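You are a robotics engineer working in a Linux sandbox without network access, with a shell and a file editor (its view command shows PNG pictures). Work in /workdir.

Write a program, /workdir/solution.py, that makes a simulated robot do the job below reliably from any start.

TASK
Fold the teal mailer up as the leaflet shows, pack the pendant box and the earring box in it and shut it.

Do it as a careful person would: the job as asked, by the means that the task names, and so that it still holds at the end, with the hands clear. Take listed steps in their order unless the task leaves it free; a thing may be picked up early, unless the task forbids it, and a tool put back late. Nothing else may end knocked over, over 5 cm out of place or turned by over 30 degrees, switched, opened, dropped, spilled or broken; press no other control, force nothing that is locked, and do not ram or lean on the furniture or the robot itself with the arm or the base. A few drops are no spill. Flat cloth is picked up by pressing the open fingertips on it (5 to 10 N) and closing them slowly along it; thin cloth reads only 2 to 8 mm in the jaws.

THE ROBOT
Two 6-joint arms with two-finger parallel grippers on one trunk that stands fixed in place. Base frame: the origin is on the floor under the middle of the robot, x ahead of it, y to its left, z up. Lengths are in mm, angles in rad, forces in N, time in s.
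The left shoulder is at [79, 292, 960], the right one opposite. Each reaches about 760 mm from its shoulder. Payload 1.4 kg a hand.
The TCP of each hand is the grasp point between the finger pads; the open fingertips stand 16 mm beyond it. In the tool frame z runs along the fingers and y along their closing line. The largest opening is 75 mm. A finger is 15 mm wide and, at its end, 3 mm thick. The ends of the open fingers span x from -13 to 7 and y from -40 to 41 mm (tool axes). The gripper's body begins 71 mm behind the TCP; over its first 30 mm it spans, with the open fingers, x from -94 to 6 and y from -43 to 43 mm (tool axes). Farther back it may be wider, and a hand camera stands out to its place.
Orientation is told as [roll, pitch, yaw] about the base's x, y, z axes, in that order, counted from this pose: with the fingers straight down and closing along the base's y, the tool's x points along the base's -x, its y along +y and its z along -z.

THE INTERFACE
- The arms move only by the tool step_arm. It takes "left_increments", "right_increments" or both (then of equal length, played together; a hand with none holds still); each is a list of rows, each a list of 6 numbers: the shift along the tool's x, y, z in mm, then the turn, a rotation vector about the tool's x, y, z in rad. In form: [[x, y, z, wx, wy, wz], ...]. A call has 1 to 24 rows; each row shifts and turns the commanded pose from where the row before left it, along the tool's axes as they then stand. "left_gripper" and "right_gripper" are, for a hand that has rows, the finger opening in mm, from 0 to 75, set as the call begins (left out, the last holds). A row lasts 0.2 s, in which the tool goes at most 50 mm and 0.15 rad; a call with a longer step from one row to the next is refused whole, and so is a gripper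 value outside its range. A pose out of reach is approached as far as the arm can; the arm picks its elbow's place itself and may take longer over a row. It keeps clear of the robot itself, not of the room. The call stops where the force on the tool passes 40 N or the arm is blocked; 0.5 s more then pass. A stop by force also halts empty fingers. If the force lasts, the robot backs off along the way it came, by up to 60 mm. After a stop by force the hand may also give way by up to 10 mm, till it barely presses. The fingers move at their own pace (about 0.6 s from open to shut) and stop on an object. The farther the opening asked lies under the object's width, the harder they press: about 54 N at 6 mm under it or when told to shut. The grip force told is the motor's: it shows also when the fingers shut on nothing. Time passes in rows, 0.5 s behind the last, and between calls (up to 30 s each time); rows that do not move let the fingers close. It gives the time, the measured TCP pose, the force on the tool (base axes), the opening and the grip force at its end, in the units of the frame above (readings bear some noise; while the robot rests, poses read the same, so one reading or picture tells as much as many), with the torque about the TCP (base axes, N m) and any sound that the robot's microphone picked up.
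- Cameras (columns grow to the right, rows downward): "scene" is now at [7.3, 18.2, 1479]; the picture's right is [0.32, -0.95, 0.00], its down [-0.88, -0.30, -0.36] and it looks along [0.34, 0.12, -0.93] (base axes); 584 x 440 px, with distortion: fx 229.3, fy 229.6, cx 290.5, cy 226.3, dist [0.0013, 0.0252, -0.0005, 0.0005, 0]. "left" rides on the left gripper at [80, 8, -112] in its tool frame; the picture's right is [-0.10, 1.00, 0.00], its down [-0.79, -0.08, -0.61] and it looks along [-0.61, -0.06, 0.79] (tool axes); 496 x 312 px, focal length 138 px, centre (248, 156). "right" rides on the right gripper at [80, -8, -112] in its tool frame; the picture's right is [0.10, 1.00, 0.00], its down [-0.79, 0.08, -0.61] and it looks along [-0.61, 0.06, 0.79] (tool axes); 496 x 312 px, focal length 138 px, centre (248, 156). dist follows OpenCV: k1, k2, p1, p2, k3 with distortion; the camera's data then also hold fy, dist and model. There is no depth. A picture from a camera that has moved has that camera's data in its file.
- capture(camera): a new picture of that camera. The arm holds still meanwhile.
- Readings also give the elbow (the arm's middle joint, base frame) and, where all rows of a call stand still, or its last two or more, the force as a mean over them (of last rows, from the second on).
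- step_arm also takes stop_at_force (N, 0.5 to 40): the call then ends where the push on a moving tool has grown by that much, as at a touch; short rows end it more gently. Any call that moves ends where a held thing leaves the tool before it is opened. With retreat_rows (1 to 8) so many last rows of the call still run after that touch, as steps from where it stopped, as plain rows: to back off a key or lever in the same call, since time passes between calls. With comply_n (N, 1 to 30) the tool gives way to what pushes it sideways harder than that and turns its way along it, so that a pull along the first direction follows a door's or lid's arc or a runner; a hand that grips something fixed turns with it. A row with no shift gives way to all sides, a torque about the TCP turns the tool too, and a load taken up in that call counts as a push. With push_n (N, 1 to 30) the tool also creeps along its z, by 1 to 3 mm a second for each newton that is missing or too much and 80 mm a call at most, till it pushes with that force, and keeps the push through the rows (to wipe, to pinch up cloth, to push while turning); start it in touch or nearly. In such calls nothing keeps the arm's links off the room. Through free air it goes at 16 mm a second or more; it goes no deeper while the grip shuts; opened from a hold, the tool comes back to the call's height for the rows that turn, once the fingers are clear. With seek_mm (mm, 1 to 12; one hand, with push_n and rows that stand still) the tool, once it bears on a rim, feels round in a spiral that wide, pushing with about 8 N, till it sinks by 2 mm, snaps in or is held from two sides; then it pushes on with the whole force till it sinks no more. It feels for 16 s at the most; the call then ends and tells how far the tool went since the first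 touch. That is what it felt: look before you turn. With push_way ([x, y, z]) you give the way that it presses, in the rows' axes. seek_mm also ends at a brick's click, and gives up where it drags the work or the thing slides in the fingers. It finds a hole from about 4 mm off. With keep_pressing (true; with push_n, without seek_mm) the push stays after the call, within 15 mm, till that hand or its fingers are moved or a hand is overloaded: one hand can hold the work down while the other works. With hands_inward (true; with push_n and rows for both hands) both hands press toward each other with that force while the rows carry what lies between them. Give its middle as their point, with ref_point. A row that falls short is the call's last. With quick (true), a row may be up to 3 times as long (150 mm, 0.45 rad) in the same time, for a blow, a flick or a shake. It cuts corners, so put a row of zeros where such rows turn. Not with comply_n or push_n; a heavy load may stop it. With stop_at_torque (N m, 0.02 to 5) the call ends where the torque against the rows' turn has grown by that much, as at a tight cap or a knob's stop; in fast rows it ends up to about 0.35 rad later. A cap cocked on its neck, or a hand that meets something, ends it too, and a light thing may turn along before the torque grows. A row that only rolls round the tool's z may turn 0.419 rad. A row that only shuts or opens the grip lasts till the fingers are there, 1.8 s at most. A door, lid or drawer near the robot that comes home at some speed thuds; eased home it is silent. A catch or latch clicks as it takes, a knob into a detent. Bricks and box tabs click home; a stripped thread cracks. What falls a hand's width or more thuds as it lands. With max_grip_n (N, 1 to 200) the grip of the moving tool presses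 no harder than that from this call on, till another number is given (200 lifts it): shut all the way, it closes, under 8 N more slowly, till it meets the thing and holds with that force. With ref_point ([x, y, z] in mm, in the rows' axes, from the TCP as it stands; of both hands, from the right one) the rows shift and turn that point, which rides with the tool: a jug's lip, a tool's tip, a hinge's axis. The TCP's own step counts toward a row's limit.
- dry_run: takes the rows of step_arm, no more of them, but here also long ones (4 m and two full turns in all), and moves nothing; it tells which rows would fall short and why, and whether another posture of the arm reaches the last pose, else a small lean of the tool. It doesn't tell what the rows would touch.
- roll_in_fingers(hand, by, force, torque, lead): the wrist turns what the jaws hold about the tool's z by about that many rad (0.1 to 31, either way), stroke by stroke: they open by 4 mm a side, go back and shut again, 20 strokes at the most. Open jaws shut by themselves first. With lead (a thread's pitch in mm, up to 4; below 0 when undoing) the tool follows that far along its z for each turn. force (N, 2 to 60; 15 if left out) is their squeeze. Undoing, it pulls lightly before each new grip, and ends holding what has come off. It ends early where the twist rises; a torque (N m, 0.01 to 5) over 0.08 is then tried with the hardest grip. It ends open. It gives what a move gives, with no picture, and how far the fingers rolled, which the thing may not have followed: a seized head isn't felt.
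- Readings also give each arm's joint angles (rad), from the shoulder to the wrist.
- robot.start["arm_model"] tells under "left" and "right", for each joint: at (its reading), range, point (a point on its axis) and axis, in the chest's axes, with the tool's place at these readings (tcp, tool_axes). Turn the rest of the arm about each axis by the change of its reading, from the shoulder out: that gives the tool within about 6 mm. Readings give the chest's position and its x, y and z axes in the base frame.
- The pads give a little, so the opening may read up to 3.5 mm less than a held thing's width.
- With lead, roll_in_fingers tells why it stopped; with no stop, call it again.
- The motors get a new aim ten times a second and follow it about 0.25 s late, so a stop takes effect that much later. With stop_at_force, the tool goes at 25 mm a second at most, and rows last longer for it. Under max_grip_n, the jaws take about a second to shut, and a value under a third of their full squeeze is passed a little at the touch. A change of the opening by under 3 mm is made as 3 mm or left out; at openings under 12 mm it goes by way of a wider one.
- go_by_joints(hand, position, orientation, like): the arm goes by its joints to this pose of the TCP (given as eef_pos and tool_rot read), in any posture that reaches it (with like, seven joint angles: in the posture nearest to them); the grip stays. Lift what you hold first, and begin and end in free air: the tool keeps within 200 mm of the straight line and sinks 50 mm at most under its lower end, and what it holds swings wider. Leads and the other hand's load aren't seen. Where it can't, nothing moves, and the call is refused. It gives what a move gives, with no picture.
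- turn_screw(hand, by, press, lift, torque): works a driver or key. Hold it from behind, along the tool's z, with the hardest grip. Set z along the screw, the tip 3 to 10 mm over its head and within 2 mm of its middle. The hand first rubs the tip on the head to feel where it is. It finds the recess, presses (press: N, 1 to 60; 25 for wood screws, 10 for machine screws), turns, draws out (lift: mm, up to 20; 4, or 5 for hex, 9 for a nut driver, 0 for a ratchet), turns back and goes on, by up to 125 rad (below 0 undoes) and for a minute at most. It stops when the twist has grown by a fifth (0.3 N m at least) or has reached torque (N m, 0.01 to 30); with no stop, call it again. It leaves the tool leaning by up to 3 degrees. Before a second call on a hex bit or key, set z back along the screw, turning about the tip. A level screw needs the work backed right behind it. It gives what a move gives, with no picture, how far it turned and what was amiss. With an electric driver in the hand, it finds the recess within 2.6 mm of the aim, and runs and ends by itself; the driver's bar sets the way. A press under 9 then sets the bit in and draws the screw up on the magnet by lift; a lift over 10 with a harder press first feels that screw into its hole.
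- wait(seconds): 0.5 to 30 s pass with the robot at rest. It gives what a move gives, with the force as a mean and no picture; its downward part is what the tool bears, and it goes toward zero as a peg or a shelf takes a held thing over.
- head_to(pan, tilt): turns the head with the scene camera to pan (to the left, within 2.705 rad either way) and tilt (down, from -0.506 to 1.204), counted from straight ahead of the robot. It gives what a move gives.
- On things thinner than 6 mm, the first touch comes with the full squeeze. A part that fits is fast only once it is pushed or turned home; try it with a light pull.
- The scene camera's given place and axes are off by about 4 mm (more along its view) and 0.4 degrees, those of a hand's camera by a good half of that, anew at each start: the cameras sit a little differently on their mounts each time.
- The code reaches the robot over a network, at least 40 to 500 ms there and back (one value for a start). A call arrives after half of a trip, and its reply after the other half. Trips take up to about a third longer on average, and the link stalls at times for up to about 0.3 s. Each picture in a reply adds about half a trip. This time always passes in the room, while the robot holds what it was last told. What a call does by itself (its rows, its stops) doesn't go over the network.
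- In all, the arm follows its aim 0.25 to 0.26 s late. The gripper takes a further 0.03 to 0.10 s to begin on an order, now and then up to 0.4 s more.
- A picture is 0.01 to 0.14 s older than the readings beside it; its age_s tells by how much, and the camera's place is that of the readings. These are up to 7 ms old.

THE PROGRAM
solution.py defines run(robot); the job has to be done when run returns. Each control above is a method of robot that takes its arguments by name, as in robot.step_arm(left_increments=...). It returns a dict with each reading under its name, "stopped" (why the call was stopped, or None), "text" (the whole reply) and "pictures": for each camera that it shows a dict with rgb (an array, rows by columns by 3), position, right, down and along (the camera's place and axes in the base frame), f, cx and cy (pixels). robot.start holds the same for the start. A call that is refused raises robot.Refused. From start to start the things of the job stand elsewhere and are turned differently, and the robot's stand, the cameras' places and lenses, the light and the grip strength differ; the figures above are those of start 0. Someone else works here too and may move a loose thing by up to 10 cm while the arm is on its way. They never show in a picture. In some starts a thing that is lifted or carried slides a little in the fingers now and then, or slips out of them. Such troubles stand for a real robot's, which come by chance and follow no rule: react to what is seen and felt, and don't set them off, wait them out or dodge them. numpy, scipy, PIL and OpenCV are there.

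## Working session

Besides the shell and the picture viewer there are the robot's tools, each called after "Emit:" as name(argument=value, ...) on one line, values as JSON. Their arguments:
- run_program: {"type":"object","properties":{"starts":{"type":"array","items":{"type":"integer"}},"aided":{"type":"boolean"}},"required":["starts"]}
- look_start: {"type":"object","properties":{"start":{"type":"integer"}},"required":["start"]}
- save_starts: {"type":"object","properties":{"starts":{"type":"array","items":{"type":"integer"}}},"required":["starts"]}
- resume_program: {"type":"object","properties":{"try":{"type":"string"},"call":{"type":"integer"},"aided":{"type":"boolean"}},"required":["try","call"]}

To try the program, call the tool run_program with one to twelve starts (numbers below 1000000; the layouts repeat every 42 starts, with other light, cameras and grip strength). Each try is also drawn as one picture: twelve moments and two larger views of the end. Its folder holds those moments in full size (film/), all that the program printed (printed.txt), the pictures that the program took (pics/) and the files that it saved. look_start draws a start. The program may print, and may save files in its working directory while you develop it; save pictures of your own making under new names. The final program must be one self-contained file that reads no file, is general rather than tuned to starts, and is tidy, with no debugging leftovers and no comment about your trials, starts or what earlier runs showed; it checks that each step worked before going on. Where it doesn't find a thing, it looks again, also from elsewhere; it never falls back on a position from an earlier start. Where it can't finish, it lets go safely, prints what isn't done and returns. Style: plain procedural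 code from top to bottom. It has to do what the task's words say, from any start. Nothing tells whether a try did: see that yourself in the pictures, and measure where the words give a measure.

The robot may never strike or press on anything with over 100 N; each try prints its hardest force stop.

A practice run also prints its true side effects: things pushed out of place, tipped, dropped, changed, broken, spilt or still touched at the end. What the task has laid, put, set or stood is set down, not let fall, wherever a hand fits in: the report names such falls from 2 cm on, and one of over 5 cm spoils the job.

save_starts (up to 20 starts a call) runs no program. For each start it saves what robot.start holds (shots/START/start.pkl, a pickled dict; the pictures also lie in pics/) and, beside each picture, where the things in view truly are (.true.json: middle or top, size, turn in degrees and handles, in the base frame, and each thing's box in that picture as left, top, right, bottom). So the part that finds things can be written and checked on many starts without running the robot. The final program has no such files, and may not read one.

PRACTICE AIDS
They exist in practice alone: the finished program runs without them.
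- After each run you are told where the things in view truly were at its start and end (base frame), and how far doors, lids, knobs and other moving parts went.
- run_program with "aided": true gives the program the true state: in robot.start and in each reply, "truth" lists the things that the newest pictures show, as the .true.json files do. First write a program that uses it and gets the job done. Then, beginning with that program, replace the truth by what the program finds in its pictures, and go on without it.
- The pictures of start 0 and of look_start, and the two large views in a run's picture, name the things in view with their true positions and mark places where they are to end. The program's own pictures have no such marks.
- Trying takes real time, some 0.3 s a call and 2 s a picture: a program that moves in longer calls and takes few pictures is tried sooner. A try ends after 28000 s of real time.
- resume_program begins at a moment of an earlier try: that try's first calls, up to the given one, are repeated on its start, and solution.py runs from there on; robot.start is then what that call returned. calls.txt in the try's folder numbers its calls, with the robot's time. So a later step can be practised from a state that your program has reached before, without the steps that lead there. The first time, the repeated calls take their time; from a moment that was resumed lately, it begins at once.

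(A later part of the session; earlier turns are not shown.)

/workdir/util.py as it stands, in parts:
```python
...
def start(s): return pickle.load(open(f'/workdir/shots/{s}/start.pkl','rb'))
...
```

```bash
cd /workdir; python3 -c "import mujoco; print(mujoco.__version__)"; ls runs/005_start2 runs/005_start2/*/; head -c 5000 runs/005_start2/printed.txt; head -20 runs/005_start2/calls.txt
```

```text
3.10.0
runs/005_start2:
calls.txt
film
film.png
pics
printed.txt
solution.py

runs/005_start2/film/:
00_0s.png
01_6s.png
02_6s.png
03_11s.png
04_17s.png
05_24s.png
06_24s.png
07_24s.png
08_31s.png
09_33s.png
10_33s.png
11_34s.png

runs/005_start2/pics/:
000_left.json
000_left.png
000_right.json
000_right.png
000_scene.json
000_scene.png
026_scene.json
026_scene.png
027_left.json
027_left.png
028_right.json
028_right.png
030_right.json
030_right.png
032_right.json
032_right.png
033_left.json
033_left.png
036_right.json
036_right.png
038_right.json
038_right.png
039_scene.json
039_scene.png
/workdir/runs/005_start2 ['.link', 'solution.py', 'printed.txt', 'pics']
left [360. 150. 900.] err [-4.4  0.8  3.2] [-0.   0.6  0.7] [-0.3, -0.4, 1.4] None 1.4 0.7 []
clock: 1.4
left_eef_pos: [355.6, 150.8, 903.2]
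left_tool_rot: [0.0, 0.01, 0.012]
left_force: [-0.3, -0.4, 1.4]
left_ft_torque: [0.0, 0.02, 0.02]
left_width: 75.0
left_grasp_force: 0.1
left_joint angles: [0.41, 0.421, 0.0, 1.621, 1.11, 1.567, 0.422]
left_elbow: [176.9, 249.1, 1201.0]
right_eef_pos: [303.6, -138.4, 985.4]
right_tool_rot: [0.01, -0.002, 0.01]
right_force: [0.0, 1.0, -0.6]
right_ft_torque: [-0.01, -0.02, 0.02]
right_width: 75.0
right_grasp_force: 0.1
right_joint angles: [0.51, 0.216, 0.0, 1.562, 1.356, 1.562, 0.499]
right_elbow: [127.1, -263.1, 1217.8]
left joints allow a turn about the tool's z of: [2.618, -1.571]
chest position: [0.1, 0.2, 960.0]
chest axes: [[1.0, 0.0, 0.0], [0.0, 1.0, 0.0], [0.0, 0.0, 1.0]]
dict_keys(['stopped', 'text', 'clock', 'left_eef_pos', 'left_tool_rot', 'left_force', 'left_ft_torque', 'left_width', 'left_grasp_force', 'left_joint angles', 'left_elbow', 'right_eef_pos', 'right_tool_rot', 'right_force', 'right_ft_torque', 'right_width', 'right_grasp_force', 'right_joint angles', 'right_elbow', "left joints allow a turn about the tool's z of", 'chest position', 'chest axes', 'truth', 'pictures'])
left [360. 150. 850.] err [-4.8  1.2  2.1] [0.2 0.9 0.3] [-0.4, -0.6, 0.6] None 2.5 0.5 []
left [360. 150. 800.] err [-3.6  0.   3.4] [0.1 0.8 0.2] [-0.2, 0.3, 0.8] None 3.6 0.5 []
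left [400. 150. 800.] err [ 4.  -4.3  2.4] [-0.7 -1.1  0.6] [-3.1, 1.0, 0.5] None 4.7 0.5 []
left [360. 150. 800.] err [-2.7  1.3  0.9] [ 0.2  1.1 -0.6] [2.9, -0.2, 0.6] None 5.8 0.5 []
left [360. 110. 800.] err [ 1.2 -0.3  1.4] [-0.5 -0.5 -0.9] [-3.0, 0.5, 0.5] None 6.8 0.7 []
left [360. 150. 800.] err [-2.8 -0.2 -0.5] [0.1 0.8 0.9] [2.0, -0.9, -0.3] None 7.9 0.5 []
left [360. 150. 802.] err [-1.6  0.  -2. ] [-0.1  0.4  0.6] [1.6, -0.4, -1.1] None 8.8 0.4 []
left [360. 150. 804.] err [-1.1 -0.6 -2.3] [-0.2  0.1  0.5] [0.3, -0.6, -1.6] None 9.7 0.4 []
left [360. 150. 806.] err [-1.4 -1.  -2.7] [-0.2  0.1  0.4] [0.2, 0.3, -0.8] None 10.5 0.4 []
left [360. 150. 808.] err [-1.4 -1.1 -2.9] [-0.1  0.2  0.4] [0.0, 0.0, -1.1] None 11.4 0.4 []
left [360. 150. 810.] err [-1.4 -0.7 -2.8] [-0.1  0.2  0.5] [1.0, 0.3, -1.8] None 12.3 0.7 []
left [360. 150. 810.] err [-1.3 -0.5 -2.1] [-0.2  0.1  0.5] [1.3, -0.7, -1.0] None 13.4 0.5 []
left [360. 150. 810.] err [-1.2 -0.6 -2. ] [-0.2  0.1  0.5] [0.7, 0.7, -1.0] None 14.3 0.5 []
left [362. 150. 810.] err [ 0.6 -1.4 -0.3] [-0.3 -0.3  0.6] [-2.1, 0.4, -0.6] None 15.2 0.5 []
left [364. 150. 810.] err [ 0.3 -1.2  0.3] [-0.4 -0.3  0.5] [-3.1, 0.6, 0.4] None 16.1 0.5 []
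left [366. 150. 810.] err [-0.1 -1.  -0.1] [-0.3 -0.3  0.5] [-2.2, 0.7, -0.2] None 17.0 0.5 []
left [368. 150. 810.] err [ 0.6 -1.8  0.6] [-0.4 -0.4  0.5] [-2.0, 1.6, 0.4] None 17.9 0.7 []
left [370. 150. 810.] err [ 0.8 -2.4  0.1] [-0.4 -0.4  0.5] [-2.2, 2.0, 0.1] None 18.8 0.5 []
left [360.  60. 830.] err [ 1.  -0.8  1.9] [-0.7 -0.7 -1. ] [-2.5, 1.3, -0.1] None 20.3 0.8 []
right [ 330. -200.  900.] err [-3.7  0.8 -0.3] [-0.3  1.1 -1.6] [2.3, 1.5, 0.8] None 23.6 1.7 []
taken
right [ 360. -100.  830.] err [-3.3 -5.9  3.1] [-2.   0.2  0.5] [0.8, 0.6, 1.3] None 26.1 0.9 []
left [360.  60. 830.] err [ 0.  -0.8  1.6] [-0.3 -0.1 -0.5] [-1.6, 2.2, -0.9] None 27.6 0.6 []
left [360.  60. 830.] err [-1.5  3.8 -1.8] [ 0.1  0.7 -2. ] [2.2, -0.5, -0.1] None 31.4 1.6 []
left [360.  60. 830.] err [ 0.   4.  -1.9] [-0.1  0.5 -1.7] [0.7, -0.6, -0.6] None 32.7 0.6 []
left hand would fall short: row 2 (row 2: joint 4 at its end (1 is at the shoulder); short by 377.0 mm and 0.0 rad; no clear posture reaches the last pose from here)
1 1.4 s step_arm
2 2.5 s step_arm
3 3.6 s step_arm
4 4.7 s step_arm
5 5.8 s step_arm
6 6.8 s step_arm
7 7.9 s step_arm
8 8.8 s step_arm
9 9.7 s step_arm
10 10.5 s step_arm
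11 11.4 s step_arm
12 12.3 s step_arm
13 13.4 s step_arm
14 14.3 s step_arm
15 15.2 s step_arm
16 16.1 s step_arm
17 17.0 s step_arm
18 17.9 s step_arm
19 18.8 s step_arm
20 20.3 s step_arm
```

View /workdir/runs/005_start2/film.png

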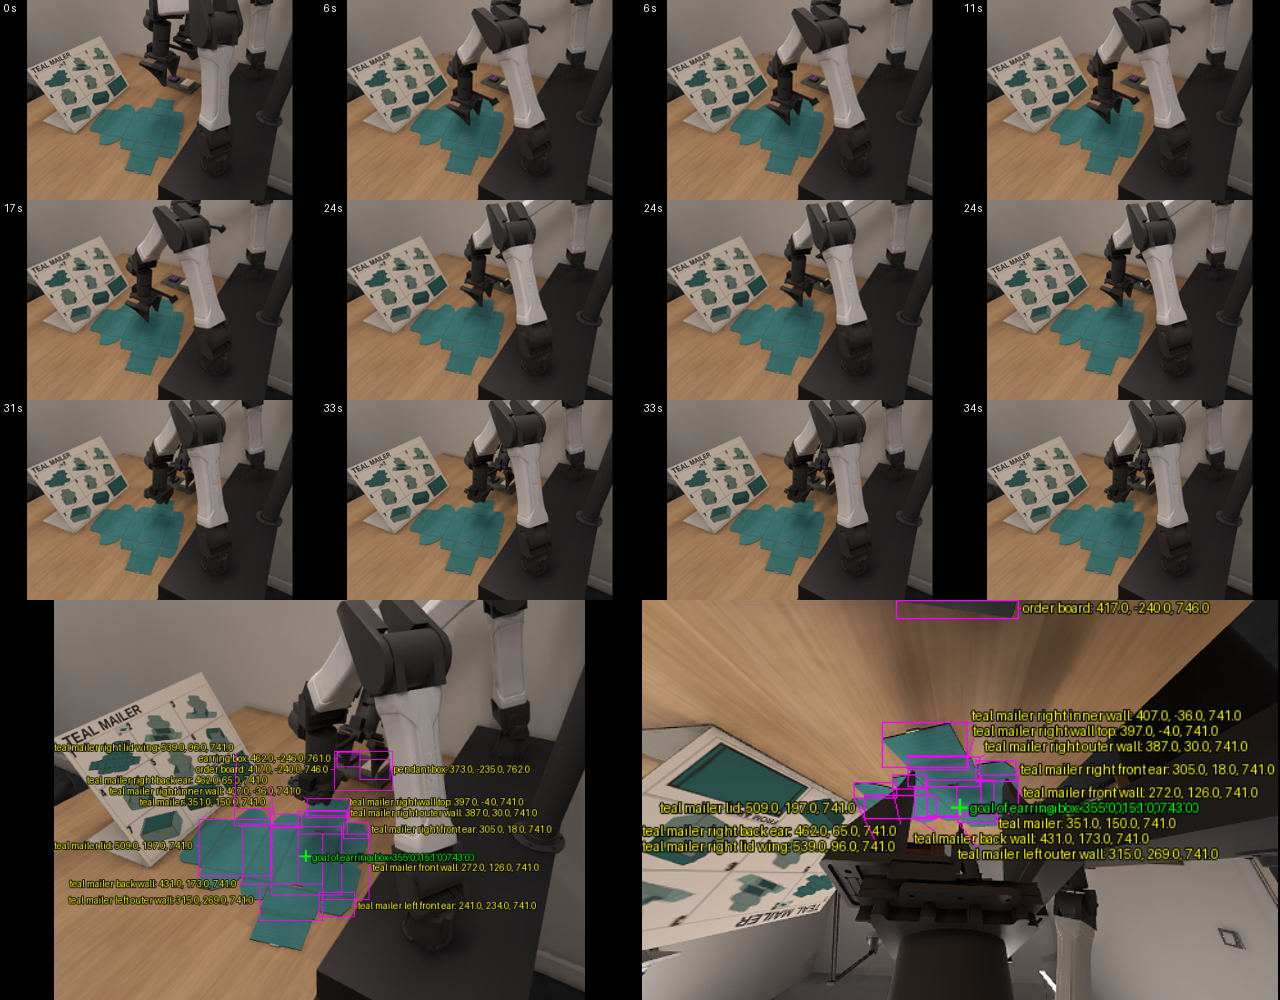

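```bash
cd /workdir; cat > mont.py <<'E'
import sys,cv2,numpy as np,glob
def mont(files,out,cols=3,sc=1.0,gamma=1.0):
    ims=[]
    for f in files:
        i=cv2.imread(f)
        i=(255*(i/255.)**gamma).astype(np.uint8)
        i=cv2.resize(i,None,fx=sc,fy=sc,interpolation=cv2.INTER_CUBIC if sc>1 else cv2.INTER_AREA)
        cv2.putText(i,f.split('/')[-1][:-4],(3,14),0,.5,(0,255,255),1); ims.append(i)
    H=max(i.shape[0] for i in ims);W=max(i.shape[1] for i in ims)
    rows=(len(ims)+cols-1)//cols
    M=np.zeros((rows*H,cols*W,3),np.uint8)
    for k,i in enumerate(ims): M[k//cols*H:k//cols*H+i.shape[0],k%cols*W:k%cols*W+i.shape[1]]=i
    cv2.imwrite(out,M)
if __name__=='__main__':
    mont(sys.argv[4:],'/workdir/tmp/a.png',int(sys.argv[1]),float(sys.argv[2]),float(sys.argv[3]))
E
cd runs/005_start2/pics; python3 ../../../mont.py 2 1.7 0.6 027_left.png 028_right.png 030_right.png 033_left.png 036_right.png 038_right.png
```

```text
(no output)
```

View /workdir/tmp/a.png

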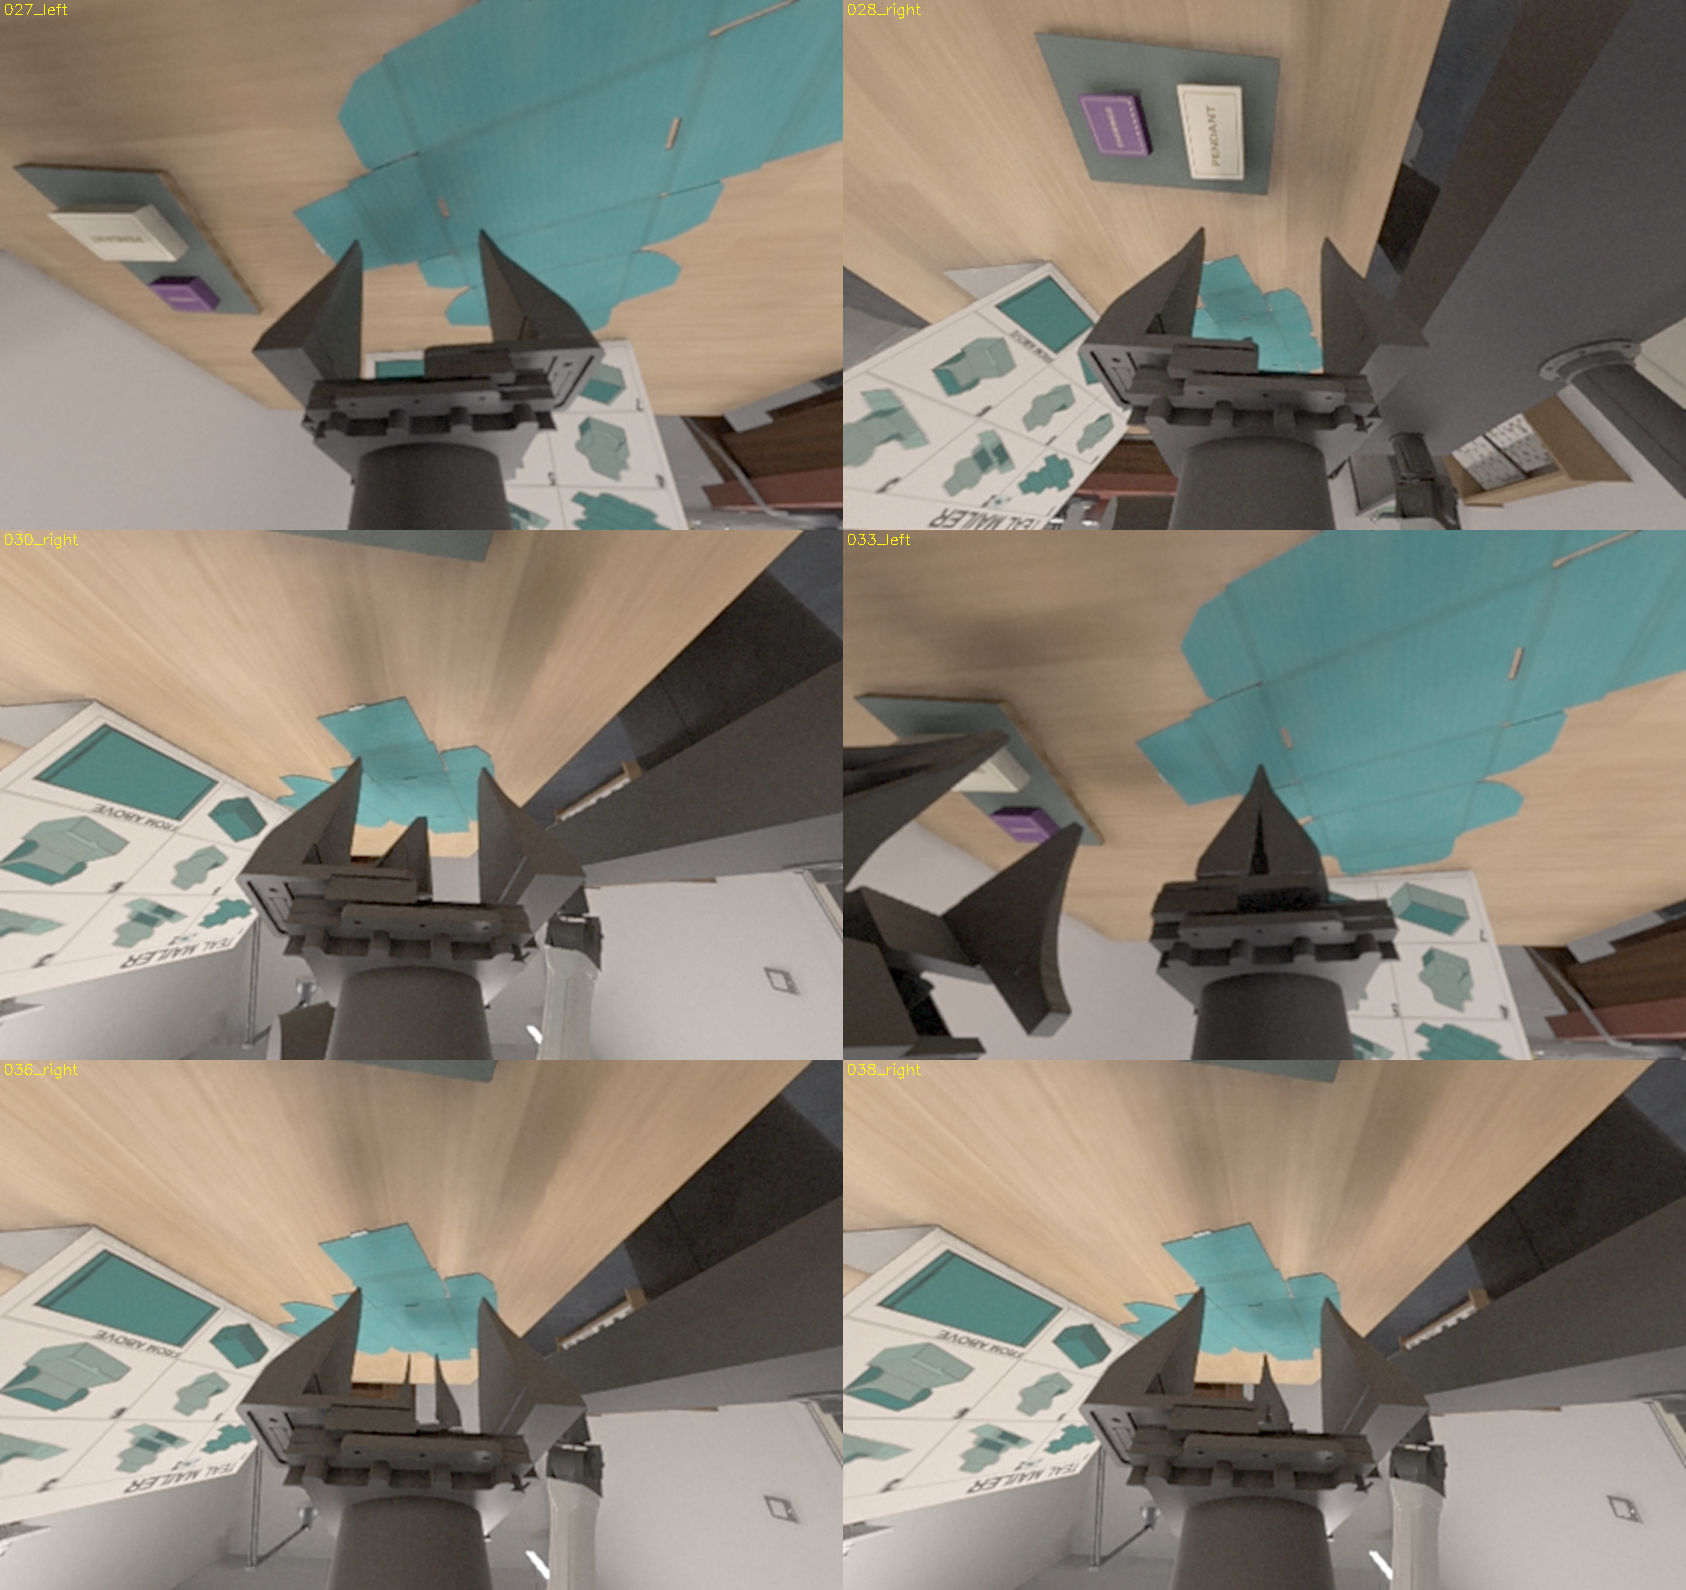

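```bash
cd /workdir; cat > lib.py <<'E'
import numpy as np, cv2, time, pickle
from scipy.spatial.transform import Rotation as Rot
np.set_printoptions(precision=1,suppress=True,linewidth=200)
R0=np.diag([-1.,1,-1])
HANDS=('left','right')
def rot(rpy): return Rot.from_euler('xyz',rpy).as_matrix()@R0
def expm(v): return cv2.Rodrigues(np.asarray(v,float))[0]
def logm(R): return Rot.from_matrix(R).as_rotvec()
def unit(v): v=np.asarray(v,float); return v/np.linalg.norm(v)
def pose(R,p):
    T=np.eye(4);T[:3,:3]=R;T[:3,3]=p;return T
def inv(T): return pose(T[:3,:3].T,-T[:3,:3].T@T[:3,3])
def axes(z,x):
    z=unit(z);x=unit(np.asarray(x,float)-z*np.dot(x,z));return np.stack([x,np.cross(z,x),z],1)
def Rz(a): return expm([0,0,a])
def app(T,P): return np.asarray(P,float)@T[:3,:3].T+T[:3,3]
J=[0,1,3,4,5,6]
def arm_model(start,h):
    m=start['arm_model'][h]; C=np.array(start['chest axes']).T; c=np.array(start['chest position'])
    return dict(at=np.array(m['at'])[J],lim=np.array(m['range'])[J],pt=np.array(m['point'])[J]@C.T+c,
      ax=np.array([unit(a) for a in np.array(m['axis'])[J]])@C.T,T=pose(C@Rot.from_matrix(np.array(m['tool_axes']).T).as_matrix(),C@np.array(m['tcp'])+c))
def fk(m,q,full=False):
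    R=np.eye(3);t=np.zeros(3);A=[];P=[]
    for i in range(6):
        A.append(R@m['ax'][i]);P.append(R@m['pt'][i]+t)
        E=expm(m['ax'][i]*(q[i]-m['at'][i]))
        t=t+R@(m['pt'][i]-E@m['pt'][i]);R=R@E
    T=pose(R,t)@m['T']
    if full: return T,np.array(A),np.array(P)
    return T
def ik(m,T,q,it=40,clip=True):
    q=np.array(q,float)
    for _ in range(it):
        F,A,P=fk(m,q,True)
        e=np.r_[T[:3,3]-F[:3,3],200*cv2.Rodrigues(T[:3,:3]@F[:3,:3].T)[0].ravel()]
        if np.linalg.norm(e)<.2: break
        Jm=np.vstack([np.cross(A,F[:3,3]-P).T,200*A.T])
        d=np.linalg.solve(Jm.T@Jm+20*np.eye(6),Jm.T@e)
        q=q+d*min(1,.5/np.abs(d).max())
        if clip: q=np.clip(q,m['lim'][:,0],m['lim'][:,1])
    return q,np.linalg.norm(e)
S={}
def init(robot):
    S['robot']=robot;S['r']=robot.start;S['log']=[]
    S['cmd']={h:read(h) for h in HANDS}
    S['truth']={}
    note(robot.start)
def note(r):
    S['r']=r
    for t in r.get('truth') or []: S['truth'][t['name']]=t
    return r
def read(h,r=None):
    r=r or S['r']; return pose(rot(r[h+'_tool_rot']),r[h+'_eef_pos'])
def joints(h): return np.array(S['r'][h+'_joint angles'])[J]
def between(A,B,n):
    rv=logm(A[:3,:3].T@B[:3,:3])
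    return [pose(A[:3,:3]@expm(rv*k/n),A[:3,3]+(B[:3,3]-A[:3,3])*k/n) for k in range(1,n+1)]
def nsteps(A,B,v,w):
    return int(max(np.linalg.norm(B[:3,3]-A[:3,3])/v,np.linalg.norm(logm(A[:3,:3].T@B[:3,:3]))/w)+.999) or 1
def move(left=None,right=None,v=30,w=.12,hold=0,quiet=False,**k):
    paths={}
    for h,g in(('left',left),('right',right)):
        if g is not None: paths[h]=[S['cmd'][h]]+(list(g) if isinstance(g,list) else [g])
    L=max(len(p) for p in paths.values())
    for p in paths.values(): p+= [p[-1]]*(L-len(p))
    seq={h:[p[0]] for h,p in paths.items()}
    for i in range(L-1):
        n=max(nsteps(p[i],p[i+1],v,w) for p in paths.values())
        for h,p in paths.items(): seq[h]+=between(p[i],p[i+1],n)
    for h in seq: seq[h]+=[seq[h][-1]]*hold
    N=len(seq[h])-1
    for a in range(0,N,24):
        args={}
        for h,s in seq.items():
            rows=[]
            for i in range(a,min(a+24,N)):
                D=inv(s[i])@s[i+1]; rows.append([float(x) for x in np.r_[D[:3,3],logm(D[:3,:3])]])
            args[h+'_increments']=rows; S['cmd'][h]=s[min(a+24,N)]
        r=note(S['robot'].step_arm(**args,**k))
        if r['stopped']:
            print('STOPPED',r['stopped'])
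            for h in seq: S['cmd'][h]=read(h)
            break
    if not quiet:
        for h in seq:
            T=read(h);C=seq[h][-1]
            print(' ',r['clock'],h,'cmd',app(inv(S.get('M',np.eye(4))),C[:3,3]),'err',(T[:3,3]-C[:3,3])@S.get('M',np.eye(4))[:3,:3],np.degrees(logm(T[:3,:3]@C[:3,:3].T)),'F',np.array(r[h+'_force'])@S.get('M',np.eye(4))[:3,:3],'w',r[h+'_width'],[l for l in r['text'].split('\n') if 'sound' in l or 'hear' in l or 'short' in l])
    return r
def snap(c,tag=''):
    r=note(S['robot'].capture(camera=c))
    S['log'].append(dict(tag=tag,cam=c,r={k:v for k,v in r.items()},cmd=dict(S['cmd'])))
    return r['pictures'][c]
def dump(): pickle.dump(S['log'],open('log.pkl','wb'))
def true_M():
    T=S['truth'];m=T['teal mailer'];c=np.array(m['centre']);a=np.radians(m['yaw'])
    if 'teal mailer tuck flap' in T and abs(T['teal mailer tuck flap']['centre'][2]-741)<1:
        v=np.array(T['teal mailer tuck flap']['centre'])-c; b=np.arctan2(v[1],v[0])-np.pi/2
        if abs(a-b)<.02: a=b
    return pose(Rz(a),[c[0],c[1],740])
def angles(tag=''):
    T={t['name']:t for t in S['r'].get('truth') or []}
    m=T.get('teal mailer')
    print('ANG',tag,m and (m['centre'],m['yaw'],m['tilt']),{''.join(w[0] for w in n.split()[2:]):t['now'] for n,t in sorted(T.items()) if abs(t.get('now',0))>.4})
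E
cat > mk.sh <<'E'
#!/bin/bash
# usage: mk.sh exp.py [libs]
cd /workdir; f=$1; shift; cat lib.py "$@" $f | grep -v '^from \(lib\|vis\|prim\) import' > solution.py; python3 -m py_compile solution.py
E
chmod +x mk.sh
cat > e1.py <<'E'
from lib import *
def run(robot):
    init(robot); M=true_M()
    # finger shape
    move(left=pose(rot([0,0,0]),[400,80,880]),right=pose(rot([0,0,1.3]),[400,-200,900]),left_gripper=20,right_gripper=75)
    move(right=pose(axes([0,1,-.25],[0,0,-1]),[400,0,960]))
    for a in (0,.8,1.57,2.4):
        move(left=pose(rot([0,0,a]),[400,80,880]));snap('right','shape')
    move(right=pose(rot([0,0,1.3]),[400,-200,950]))
    move(right=pose(rot([0,0,0]),[350,-250,950]))
    move(left=pose(rot([0,0,0]),[400,80,880]),left_gripper=75)
    rng=np.random.default_rng(0)
    for h in HANDS:
        m=arm_model(robot.start,h)
        k=0
        while k<22:
            yaw=rng.uniform(-1.3,1.3)+(-.5 if h=='left' else .8)
            R=expm(rng.uniform(-.6,.6,3)*[1,1,0])@rot([0,0,yaw])
            p=app(M,rng.uniform([-130,-60,40],[130,130,130]))
            T=pose(R,p);q,e=ik(m,T,joints(h))
            if e>1 or (np.minimum(q-m['lim'][:,0],m['lim'][:,1]-q)<.15).any(): continue
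            if app(T,[80,0,-112])[0]<230 or app(T,[-94,0,-80])[0]<230: continue
            move(**{h:T},hold=1);snap(h,'cal');k+=1
        move(**{h:pose(rot([0,0,0]),[300,350 if h=='left' else -300,950])})
    dump()
E
./mk.sh e1.py
```

```text
(no output)
```

Emit:
run_program(starts=[2,15], aided=true)

```text
start 2: the program crashed; ended at 26 s after 15 calls; force stops 0; side effects: none; picture: runs/006_start2/film.png
truly, at the start (base frame, mm): teal mailer middle [351.0, 150.0, 741.0], turned -73.0 degrees; pendant box middle [373.0, -235.0, 762.0], turned -94.0 degrees; teal mailer inside top [355.0, 151.0, 743.0], turned -73.0 degrees; earring box middle [462.0, -246.0, 761.0], turned -94.0 degrees; teal mailer front wall middle [272.0, 126.0, 741.0], turned to 0.0 degrees (shut 90.0, open 0.0); teal mailer right front ear middle [305.0, 18.0, 741.0], turned to -0.0 degrees (shut 90.0, open 0.0); teal mailer right outer wall middle [387.0, 30.0, 741.0], turned to -0.0 degrees (shut 90.0, open 0.0); teal mailer back wall middle [431.0, 173.0, 741.0], turned to -0.0 degrees (shut 90.0, open 0.0); teal mailer right wall top middle [397.0, -4.0, 741.0], turned to -0.0 degrees (shut 90.0, open 0.0); teal mailer left front ear middle [241.0, 234.0, 741.0], turned to -0.0 degrees (shut 90.0, open 0.0); teal mailer right inner wall middle [407.0, -36.0, 741.0], turned to -0.0 degrees (shut 90.0, open 0.0); teal mailer right back ear middle [462.0, 65.0, 741.0], turned to 0.0 degrees (shut 90.0, open 0.0); order board middle [417.0, -240.0, 746.0], turned -97.0 degrees; teal mailer left outer wall middle [315.0, 269.0, 741.0], turned to -0.0 degrees (shut 90.0, open 0.0); teal mailer left back ear middle [397.0, 281.0, 741.0], turned to 0.0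 degrees (shut 90.0, open 0.0); teal mailer left wall top middle [305.0, 303.0, 741.0], turned to -0.0 degrees (shut 90.0, open 0.0)
truly, at the end (base frame, mm): teal mailer middle [351.0, 150.0, 741.0], turned -73.0 degrees; pendant box middle [373.0, -235.0, 762.0], turned -94.0 degrees; teal mailer inside top [355.0, 151.0, 743.0], turned -73.0 degrees; earring box middle [462.0, -246.0, 761.0], turned -94.0 degrees; teal mailer right back ear middle [462.0, 65.0, 741.0], turned to 0.0 degrees (shut 90.0, open 0.0); teal mailer right wall top middle [397.0, -4.0, 741.0], turned to -0.0 degrees (shut 90.0, open 0.0); teal mailer right outer wall middle [387.0, 30.0, 741.0], turned to -0.0 degrees (shut 90.0, open 0.0); teal mailer right inner wall middle [407.0, -36.0, 741.0], turned to -0.0 degrees (shut 90.0, open 0.0); teal mailer right lid wing middle [539.0, 96.0, 741.0], turned to 0.0 degrees (shut 90.0, open 0.0); teal mailer back wall middle [431.0, 173.0, 741.0], turned to -0.0 degrees (shut 90.0, open 0.0); teal mailer right front ear middle [305.0, 18.0, 741.0], turned to -0.0 degrees (shut 90.0, open 0.0); teal mailer lid middle [509.0, 197.0, 741.0], turned to -0.0 degrees (shut 90.0, open 0.0); order board middle [417.0, -240.0, 746.0], turned -97.0 degrees; teal mailer front wall middle [272.0, 126.0, 741.0], turned to 0.0 degrees (shut 90.0, open 0.0); teal mailer tuck flap middle [583.0, 219.0, 741.0], turned to -0.0 degrees (shut 90.0, open 0.0); mailer leaflet middle [730.0, 143.0, 873.0], turned -85.0 degrees
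truly, parts that move: teal mailer front wall turns from 90 (shut) to 0 (open) degrees: 0 at the start, 0 to 0 on the way, 0 at the end; teal mailer right front ear turns from 90 (shut) to 0 (open) degrees: -0 at the start, -0 to -0 on the way, -0 at the end; teal mailer right outer wall turns from 90 (shut) to 0 (open) degrees: -0 at the start, -0 to -0 on the way, -0 at the end; teal mailer back wall turns from 90 (shut) to 0 (open) degrees: -0 at the start, -0 to -0 on the way, -0 at the end; teal mailer right wall top turns from 90 (shut) to 0 (open) degrees: -0 at the start, -0 to -0 on the way, -0 at the end; teal mailer left front ear turns from 90 (shut) to 0 (open) degrees: -0 at the start, -0 to -0 on the way, -0 at the end; teal mailer right inner wall turns from 90 (shut) to 0 (open) degrees: -0 at the start, -0 to -0 on the way, -0 at the end; teal mailer right back ear turns from 90 (shut) to 0 (open) degrees: 0 at the start, 0 to 0 on the way, 0 at the end
  2.8 left cmd [400.  80. 880.] err [-3.2 -0.3  1.7] [-0.   0.5  0.4] F [-3.2  1.2  0.3] w 20.1 []
  2.8 right cmd [ 400. -200.  900.] err [-4.   0.   2.4] [ 0.   0.5 -1.9] F [-0.4 -0.2  1.5] w 75.0 []
  6.0 right cmd [400.   0. 960.] err [-0.9 -1.2 -3.1] [-1.2  0.1 -0.6] F [-0.5 -0.6  1.8] w 75.0 []
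  6.9 left cmd [400.  80. 880.] err [-1.9 -0.3  1.5] [-0.1  0.4  0.4] F [-1.6 -0.3 -0.2] w 20.1 []
  9.2 left cmd [400.  80. 880.] err [-2.9  1.4 -1.6] [ 0.1  0.9 -1.8] F [ 3.3 -0.3  0.3] w 20.1 []
  11.6 left cmd [400.  80. 880.] err [-24.8   9.6  -2.1] [ 1.7  4.5 -9.1] F [-5.7  5.8 -0.6] w 20.1 []
  12.7 left cmd [400.  80. 880.] err [-25.6  10.3  -2.2] [ -0.2   5.4 -55.5] F [-6.1  5.4  0.3] w 20.1 ['left hand out of reach, approached as far as the arm can: row 1 (row 1: joint 6 at its end (1 is at the shoulder); short by 1.0 mm and 0.105 rad)']
  16.1 right cmd [ 400. -200.  950.] err [ 0.4  5.7 -0.4] [ 1.8 -0.4  0.9] F [-1.9 -1.7 -0.9] w 75.0 []
  19.0 right cmd [ 350. -250.  950.] err [-0.3 -0.1  0.4] [0.3 0.7 1.5] F [2.6 0.9 0.7] w 75.0 []
  23.8 left cmd [400.  80. 880.] err [ 0.4 -0.1  0.7] [ -0.5  -0.2 -45.5] F [-2.1  0.9 -0.4] w 75.0 []
  25.9 left cmd [483.3 105.3 834.6] err [ -8.9 -66.2   2.5] [  0.7   0.6 -46.3] F [0.3 0.1 2.3] w 75.0 []
Traceback (most recent call last):
  File "solution.py", line 122, in run
    T=pose(R,p);q,e=ik(m,T,joints(h))
                           ~~~~~~^^^
  File "solution.py", line 54, in joints
    def joints(h): return np.array(S['r'][h+'_joint angles'])[J]
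                                   ~~~~~~^^^^^^^^^^^^^^^^^^^
KeyError: 'left_joint angles'

start 15: the program crashed; ended at 25 s after 15 calls; force stops 0; side effects: none; picture: runs/006_start15/film.png
truly, at the start (base frame, mm): teal mailer middle [446.0, 45.0, 741.0], turned -75.0 degrees; pendant box middle [646.0, -106.0, 762.0], turned -159.0 degrees; teal mailer inside top [450.0, 46.0, 743.0], turned -75.0 degrees; earring box middle [674.0, -192.0, 761.0], turned -159.0 degrees; teal mailer left inner wall middle [398.0, 233.0, 741.0], turned to -0.0 degrees (shut 90.0, open 0.0); mailer leaflet middle [601.0, 436.0, 873.0], turned -47.0 degrees; teal mailer left wall top middle [406.0, 200.0, 741.0], turned to -0.0 degrees (shut 90.0, open 0.0); teal mailer left outer wall middle [415.0, 166.0, 741.0], turned to -0.0 degrees (shut 90.0, open 0.0); teal mailer left front ear middle [339.0, 133.0, 741.0], turned to -0.0 degrees (shut 90.0, open 0.0); teal mailer left back ear middle [497.0, 175.0, 741.0], turned to 0.0 degrees (shut 90.0, open 0.0)
truly, at the end (base frame, mm): teal mailer middle [446.0, 45.0, 741.0], turned -75.0 degrees; pendant box middle [646.0, -106.0, 762.0], turned -159.0 degrees; teal mailer inside top [450.0, 46.0, 743.0], turned -75.0 degrees; earring box middle [674.0, -192.0, 761.0], turned -159.0 degrees; teal mailer right wall top middle [487.0, -110.0, 741.0], turned to -0.0 degrees (shut 90.0, open 0.0); teal mailer right outer wall middle [478.0, -76.0, 741.0], turned to -0.0 degrees (shut 90.0, open 0.0); teal mailer right inner wall middle [495.0, -142.0, 741.0], turned to -0.0 degrees (shut 90.0, open 0.0); teal mailer right front ear middle [396.0, -84.0, 741.0], turned to -0.0 degrees (shut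 90.0, open 0.0); teal mailer right back ear middle [554.0, -43.0, 741.0], turned to 0.0 degrees (shut 90.0, open 0.0); teal mailer front wall middle [366.0, 24.0, 741.0], turned to 0.0 degrees (shut 90.0, open 0.0); teal mailer back wall middle [527.0, 66.0, 741.0], turned to -0.0 degrees (shut 90.0, open 0.0); teal mailer right lid wing middle [632.0, -15.0, 741.0], turned to 0.0 degrees (shut 90.0, open 0.0); order board middle [660.0, -149.0, 746.0], turned -162.0 degrees; teal mailer lid middle [606.0, 87.0, 741.0], turned to -0.0 degrees (shut 90.0, open 0.0); teal mailer left front ear middle [339.0, 133.0, 741.0], turned to -0.0 degrees (shut 90.0, open 0.0); teal mailer left outer wall middle [415.0, 166.0, 741.0], turned to -0.0 degrees (shut 90.0, open 0.0)
truly, parts that move: teal mailer left inner wall turns from 90 (shut) to 0 (open) degrees: -0 at the start, -0 to -0 on the way, -0 at the end; teal mailer left wall top turns from 90 (shut) to 0 (open) degrees: -0 at the start, -0 to -0 on the way, -0 at the end; teal mailer left outer wall turns from 90 (shut) to 0 (open) degrees: -0 at the start, -0 to -0 on the way, -0 at the end; teal mailer left front ear turns from 90 (shut) to 0 (open) degrees: -0 at the start, -0 to -0 on the way, -0 at the end; teal mailer left back ear turns from 90 (shut) to 0 (open) degrees: 0 at the start, 0 to 0 on the way, 0 at the end; teal mailer front wall turns from 90 (shut) to 0 (open) degrees: 0 at the start, 0 to 0 on the way, 0 at the end; teal mailer back wall turns from 90 (shut) to 0 (open) degrees: -0 at the start, -0 to -0 on the way, -0 at the end; teal mailer right inner wall turns from 90 (shut) to 0 (open) degrees: -0 at the start, -0 to -0 on the way, -0 at the end
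  3.4 left cmd [400.  80. 880.] err [ 2.7 -1.2  0.6] [-0.7 -0.5 -0.7] F [-2.4  0.8  0.5] w 20.3 []
  3.4 right cmd [ 400. -200.  900.] err [-3.1  1.6  1.2] [ 0.3  0.  -1. ] F [-2.1 -1.3  0.8] w 75.0 []
  6.3 right cmd [400.   0. 960.] err [-2.6 -3.8 -7.2] [-2.   0.7 -0.7] F [ 1.  -0.4  1.5] w 75.0 []
  7.1 left cmd [400.  80. 880.] err [ 1.3 -1.   0.5] [-0.5 -0.1 -0.3] F [-2.2  1.7  0.3] w 20.3 []
  9.2 left cmd [400.  80. 880.] err [-2.1  0.8 -1.3] [ 0.1  0.8 -1.5] F [ 3.  -1.4  1.2] w 20.3 []
  11.3 left cmd [400.  80. 880.] err [-3.1  0.1 -0.3] [ 0.   0.5 -1.5] F [ 2.8 -0.5  0.2] w 20.3 []
  12.2 left cmd [400.  80. 880.] err [-1.1  1.1 -0.6] [ -0.3   0.3 -47.4] F [ 3.3 -1.1 -1.2] w 20.3 ['left hand out of reach, approached as far as the arm can: row 1 (row 1: joint 6 at its end (1 is at the shoulder); short by 1.0 mm and 0.105 rad)']
  15.2 right cmd [ 400. -200.  950.] err [ 0.4  4.4 -0.1] [ 1.7 -0.3  0.7] F [-3.1 -1.8 -0.3] w 75.0 []
  18.0 right cmd [ 350. -250.  950.] err [-1.5 -0.1 -0.2] [0.1 0.7 1.6] F [2.5 0.8 0.7] w 75.0 []
  22.6 left cmd [400.  80. 880.] err [ 0.7 -1.4  0.9] [ -0.3  -0.3 -45.6] F [0.4 0.2 0.5] w 74.6 []
  24.8 left cmd [576.6  -4.3 834.6] err [-117.4  -97.8    2.2] [  0.6  -0.1 -47.2] F [-0.2  0.   1. ] w 74.6 []
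Traceback (most recent call last):
  File "solution.py", line 122, in run
    T=pose(R,p);q,e=ik(m,T,joints(h))
                           ~~~~~~^^^
  File "solution.py", line 54, in joints
    def joints(h): return np.array(S['r'][h+'_joint angles'])[J]
                                   ~~~~~~^^^^^^^^^^^^^^^^^^^
KeyError: 'left_joint angles'
```

```bash
cd /workdir; python3 - <<'E'
s=open('lib.py').read()
s=s.replace("""    S['r']=r
    for t in""","""    if 'left_eef_pos' in r: S['r']=r
    if r.get('truth'): S['seen']=r['truth']
    for t in""")
s=s.replace("S['log'].append(dict(tag=tag,cam=c,r={k:v for k,v in r.items()},cmd=dict(S['cmd'])))","S['log'].append(dict(tag=tag,cam=c,pic=r['pictures'][c],truth=r.get('truth'),r={k:v for k,v in S['r'].items() if k!='pictures'},cmd=dict(S['cmd'])))")
s=s.replace("S['r'].get('truth') or []}","S['seen']}")
s=s.replace("""        if r['stopped']:
            print('STOPPED',r['stopped'])""","""        if r['stopped'] or 'out of reach' in r['text']:
            print('STOPPED',r['stopped'],[l for l in r['text'].split('\\n') if 'reach' in l])""")
s=s.replace("S['truth']={}","S['truth']={}; import sys; sys.stdout=open('out.txt','w',buffering=1)")
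open('lib.py','w').write(s)
s=open('e1.py').read()
a=s.index("    # finger");b=s.index("    rng=")
s=s[:a]+"    move(right=pose(rot([0,0,0]),[350,-250,950]))\n"+s[b:]
s=s.replace("move(**{h:T},hold=1)","note(robot.go_by_joints(hand=h,position=list(p),orientation=list(Rot.from_matrix(R@R0.T).as_euler('xyz')),like=list(np.insert(q,2,0))));S['cmd'][h]=T;print(read(h)[:3,3]-p,S['r']['clock']);move(**{h:T},hold=1)")
open('e1.py','w').write(s)
E
./mk.sh e1.py; cd runs/006_start15/pics; python3 ../../../mont.py 2 1.7 0.6 0[01][1-9]_right.png
```

```text
(no output)
```

View /workdir/tmp/a.png

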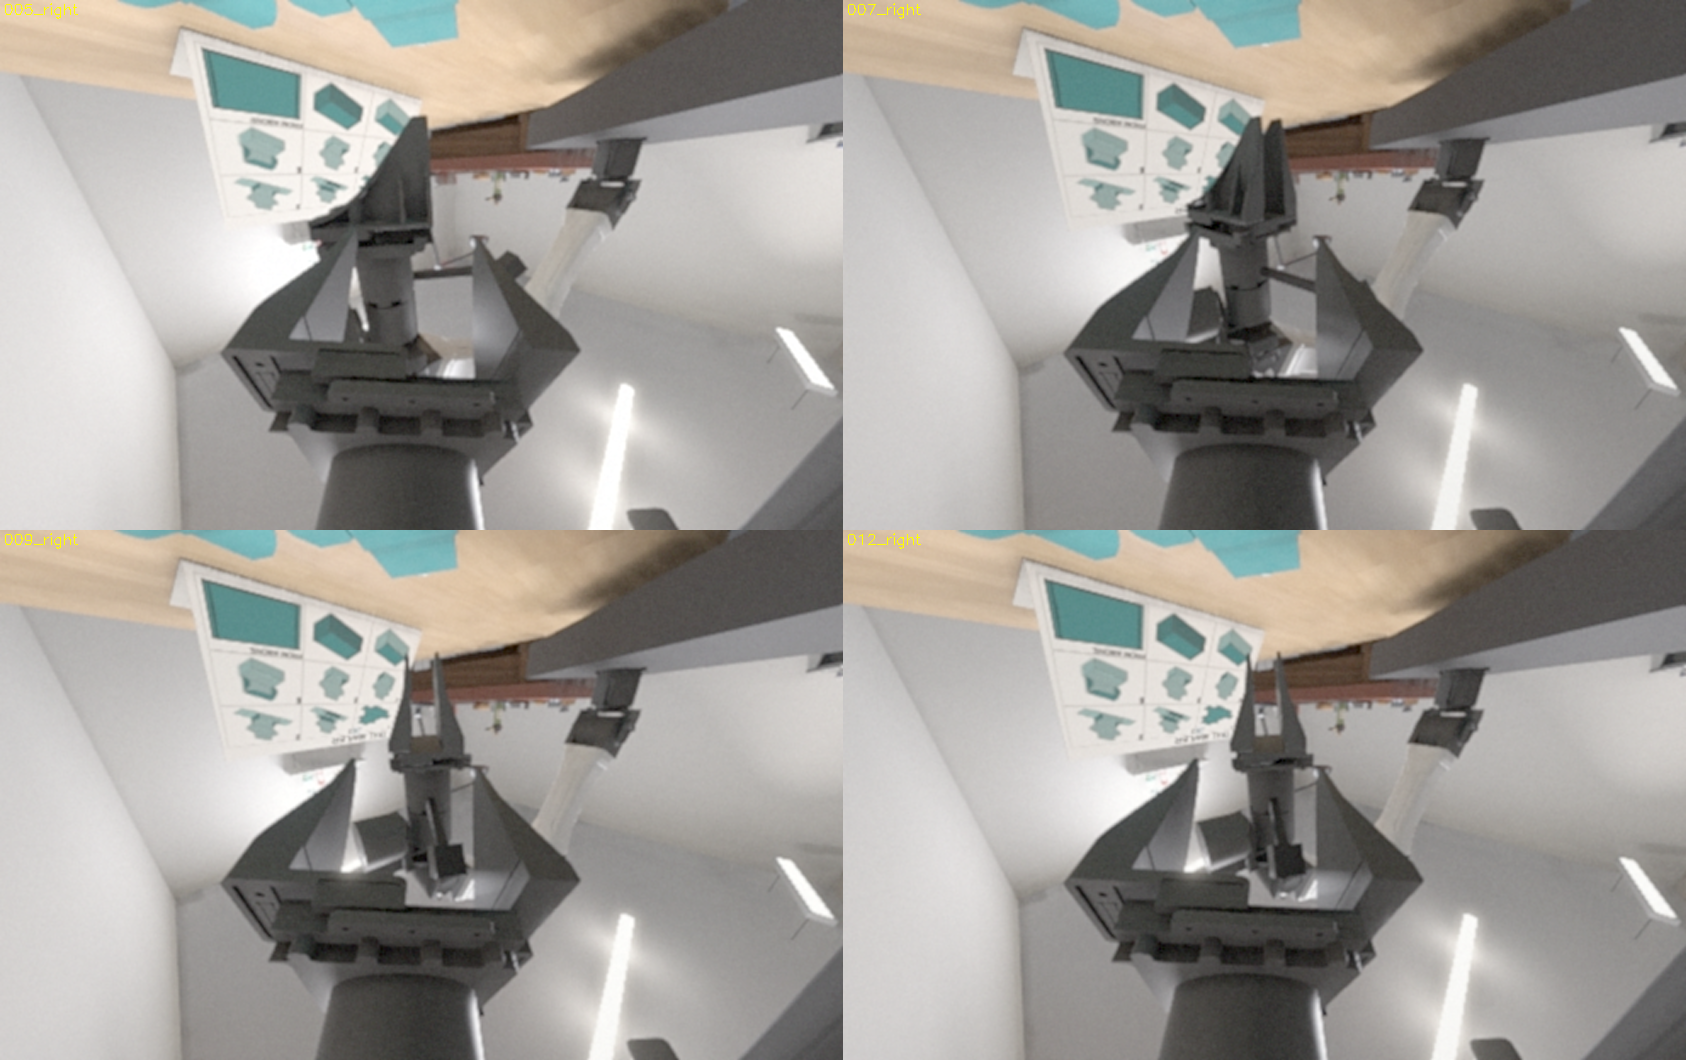

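Emit:
run_program(starts=[15], aided=true)

```text
start 15: the program ran to its end; ended at 109 s after 135 calls; force stops 0; side effects: none; picture: runs/007_start15/film.png
truly, at the start (base frame, mm): teal mailer middle [446.0, 45.0, 741.0], turned -75.0 degrees; pendant box middle [646.0, -106.0, 762.0], turned -159.0 degrees; teal mailer inside top [450.0, 46.0, 743.0], turned -75.0 degrees; earring box middle [674.0, -192.0, 761.0], turned -159.0 degrees; teal mailer left inner wall middle [398.0, 233.0, 741.0], turned to -0.0 degrees (shut 90.0, open 0.0); mailer leaflet middle [601.0, 436.0, 873.0], turned -47.0 degrees; teal mailer left wall top middle [406.0, 200.0, 741.0], turned to -0.0 degrees (shut 90.0, open 0.0); teal mailer left outer wall middle [415.0, 166.0, 741.0], turned to -0.0 degrees (shut 90.0, open 0.0); teal mailer left front ear middle [339.0, 133.0, 741.0], turned to -0.0 degrees (shut 90.0, open 0.0); teal mailer left back ear middle [497.0, 175.0, 741.0], turned to 0.0 degrees (shut 90.0, open 0.0)
truly, at the end (base frame, mm): teal mailer middle [445.0, 61.0, 742.0], turned -79.0 degrees; pendant box middle [646.0, -106.0, 762.0], turned -159.0 degrees; teal mailer inside top [448.0, 62.0, 743.0], turned -79.0 degrees; earring box middle [674.0, -192.0, 761.0], turned -159.0 degrees; teal mailer left inner wall middle [406.0, 251.0, 742.0], turned to -0.0 degrees (shut 90.0, open 0.0); teal mailer left wall top middle [413.0, 218.0, 742.0], turned to -0.0 degrees (shut 90.0, open 0.0); teal mailer left front ear middle [342.0, 156.0, 742.0], turned to 0.0 degrees (shut 90.0, open 0.0); teal mailer left outer wall middle [420.0, 184.0, 742.0], turned to 0.0 degrees (shut 90.0, open 0.0); teal mailer right inner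 wall middle [483.0, -128.0, 742.0], turned to -0.0 degrees (shut 90.0, open 0.0); teal mailer right front ear middle [387.0, -65.0, 742.0], turned to 0.0 degrees (shut 90.0, open 0.0); mailer leaflet middle [601.0, 436.0, 873.0], turned -47.0 degrees; teal mailer left back ear middle [502.0, 188.0, 742.0], turned to 0.0 degrees (shut 90.0, open 0.0); teal mailer right wall top middle [476.0, -95.0, 742.0], turned to -0.0 degrees (shut 90.0, open 0.0); teal mailer right outer wall middle [469.0, -61.0, 742.0], turned to 0.0 degrees (shut 90.0, open 0.0); teal mailer front wall middle [364.0, 45.0, 742.0], turned to 0.3 degrees (shut 90.0, open 0.0); teal mailer left lid wing middle [585.0, 197.0, 742.0], turned to 0.0 degrees (shut 90.0, open 0.0)
truly, parts that move: teal mailer left inner wall turns from 90 (shut) to 0 (open) degrees: -0 at the start, -0 to -0 on the way, -0 at the end; teal mailer left wall top turns from 90 (shut) to 0 (open) degrees: -0 at the start, -0 to -0 on the way, -0 at the end; teal mailer left outer wall turns from 90 (shut) to 0 (open) degrees: -0 at the start, -0 to -0 on the way, 0 at the end; teal mailer left front ear turns from 90 (shut) to 0 (open) degrees: -0 at the start, -0 to -0 on the way, 0 at the end; teal mailer left back ear turns from 90 (shut) to 0 (open) degrees: 0 at the start, 0 to 0 on the way, 0 at the end; teal mailer right front ear turns from 90 (shut) to 0 (open) degrees: -0 at the start, -0 to -0 on the way, 0 at the end; teal mailer right inner wall turns from 90 (shut) to 0 (open) degrees: -0 at the start, -0 to -0 on the way, -0 at the end; teal mailer right wall top turns from 90 (shut) to 0 (open) degrees: -0 at the start, -0 to -0 on the way, -0 at the end
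```

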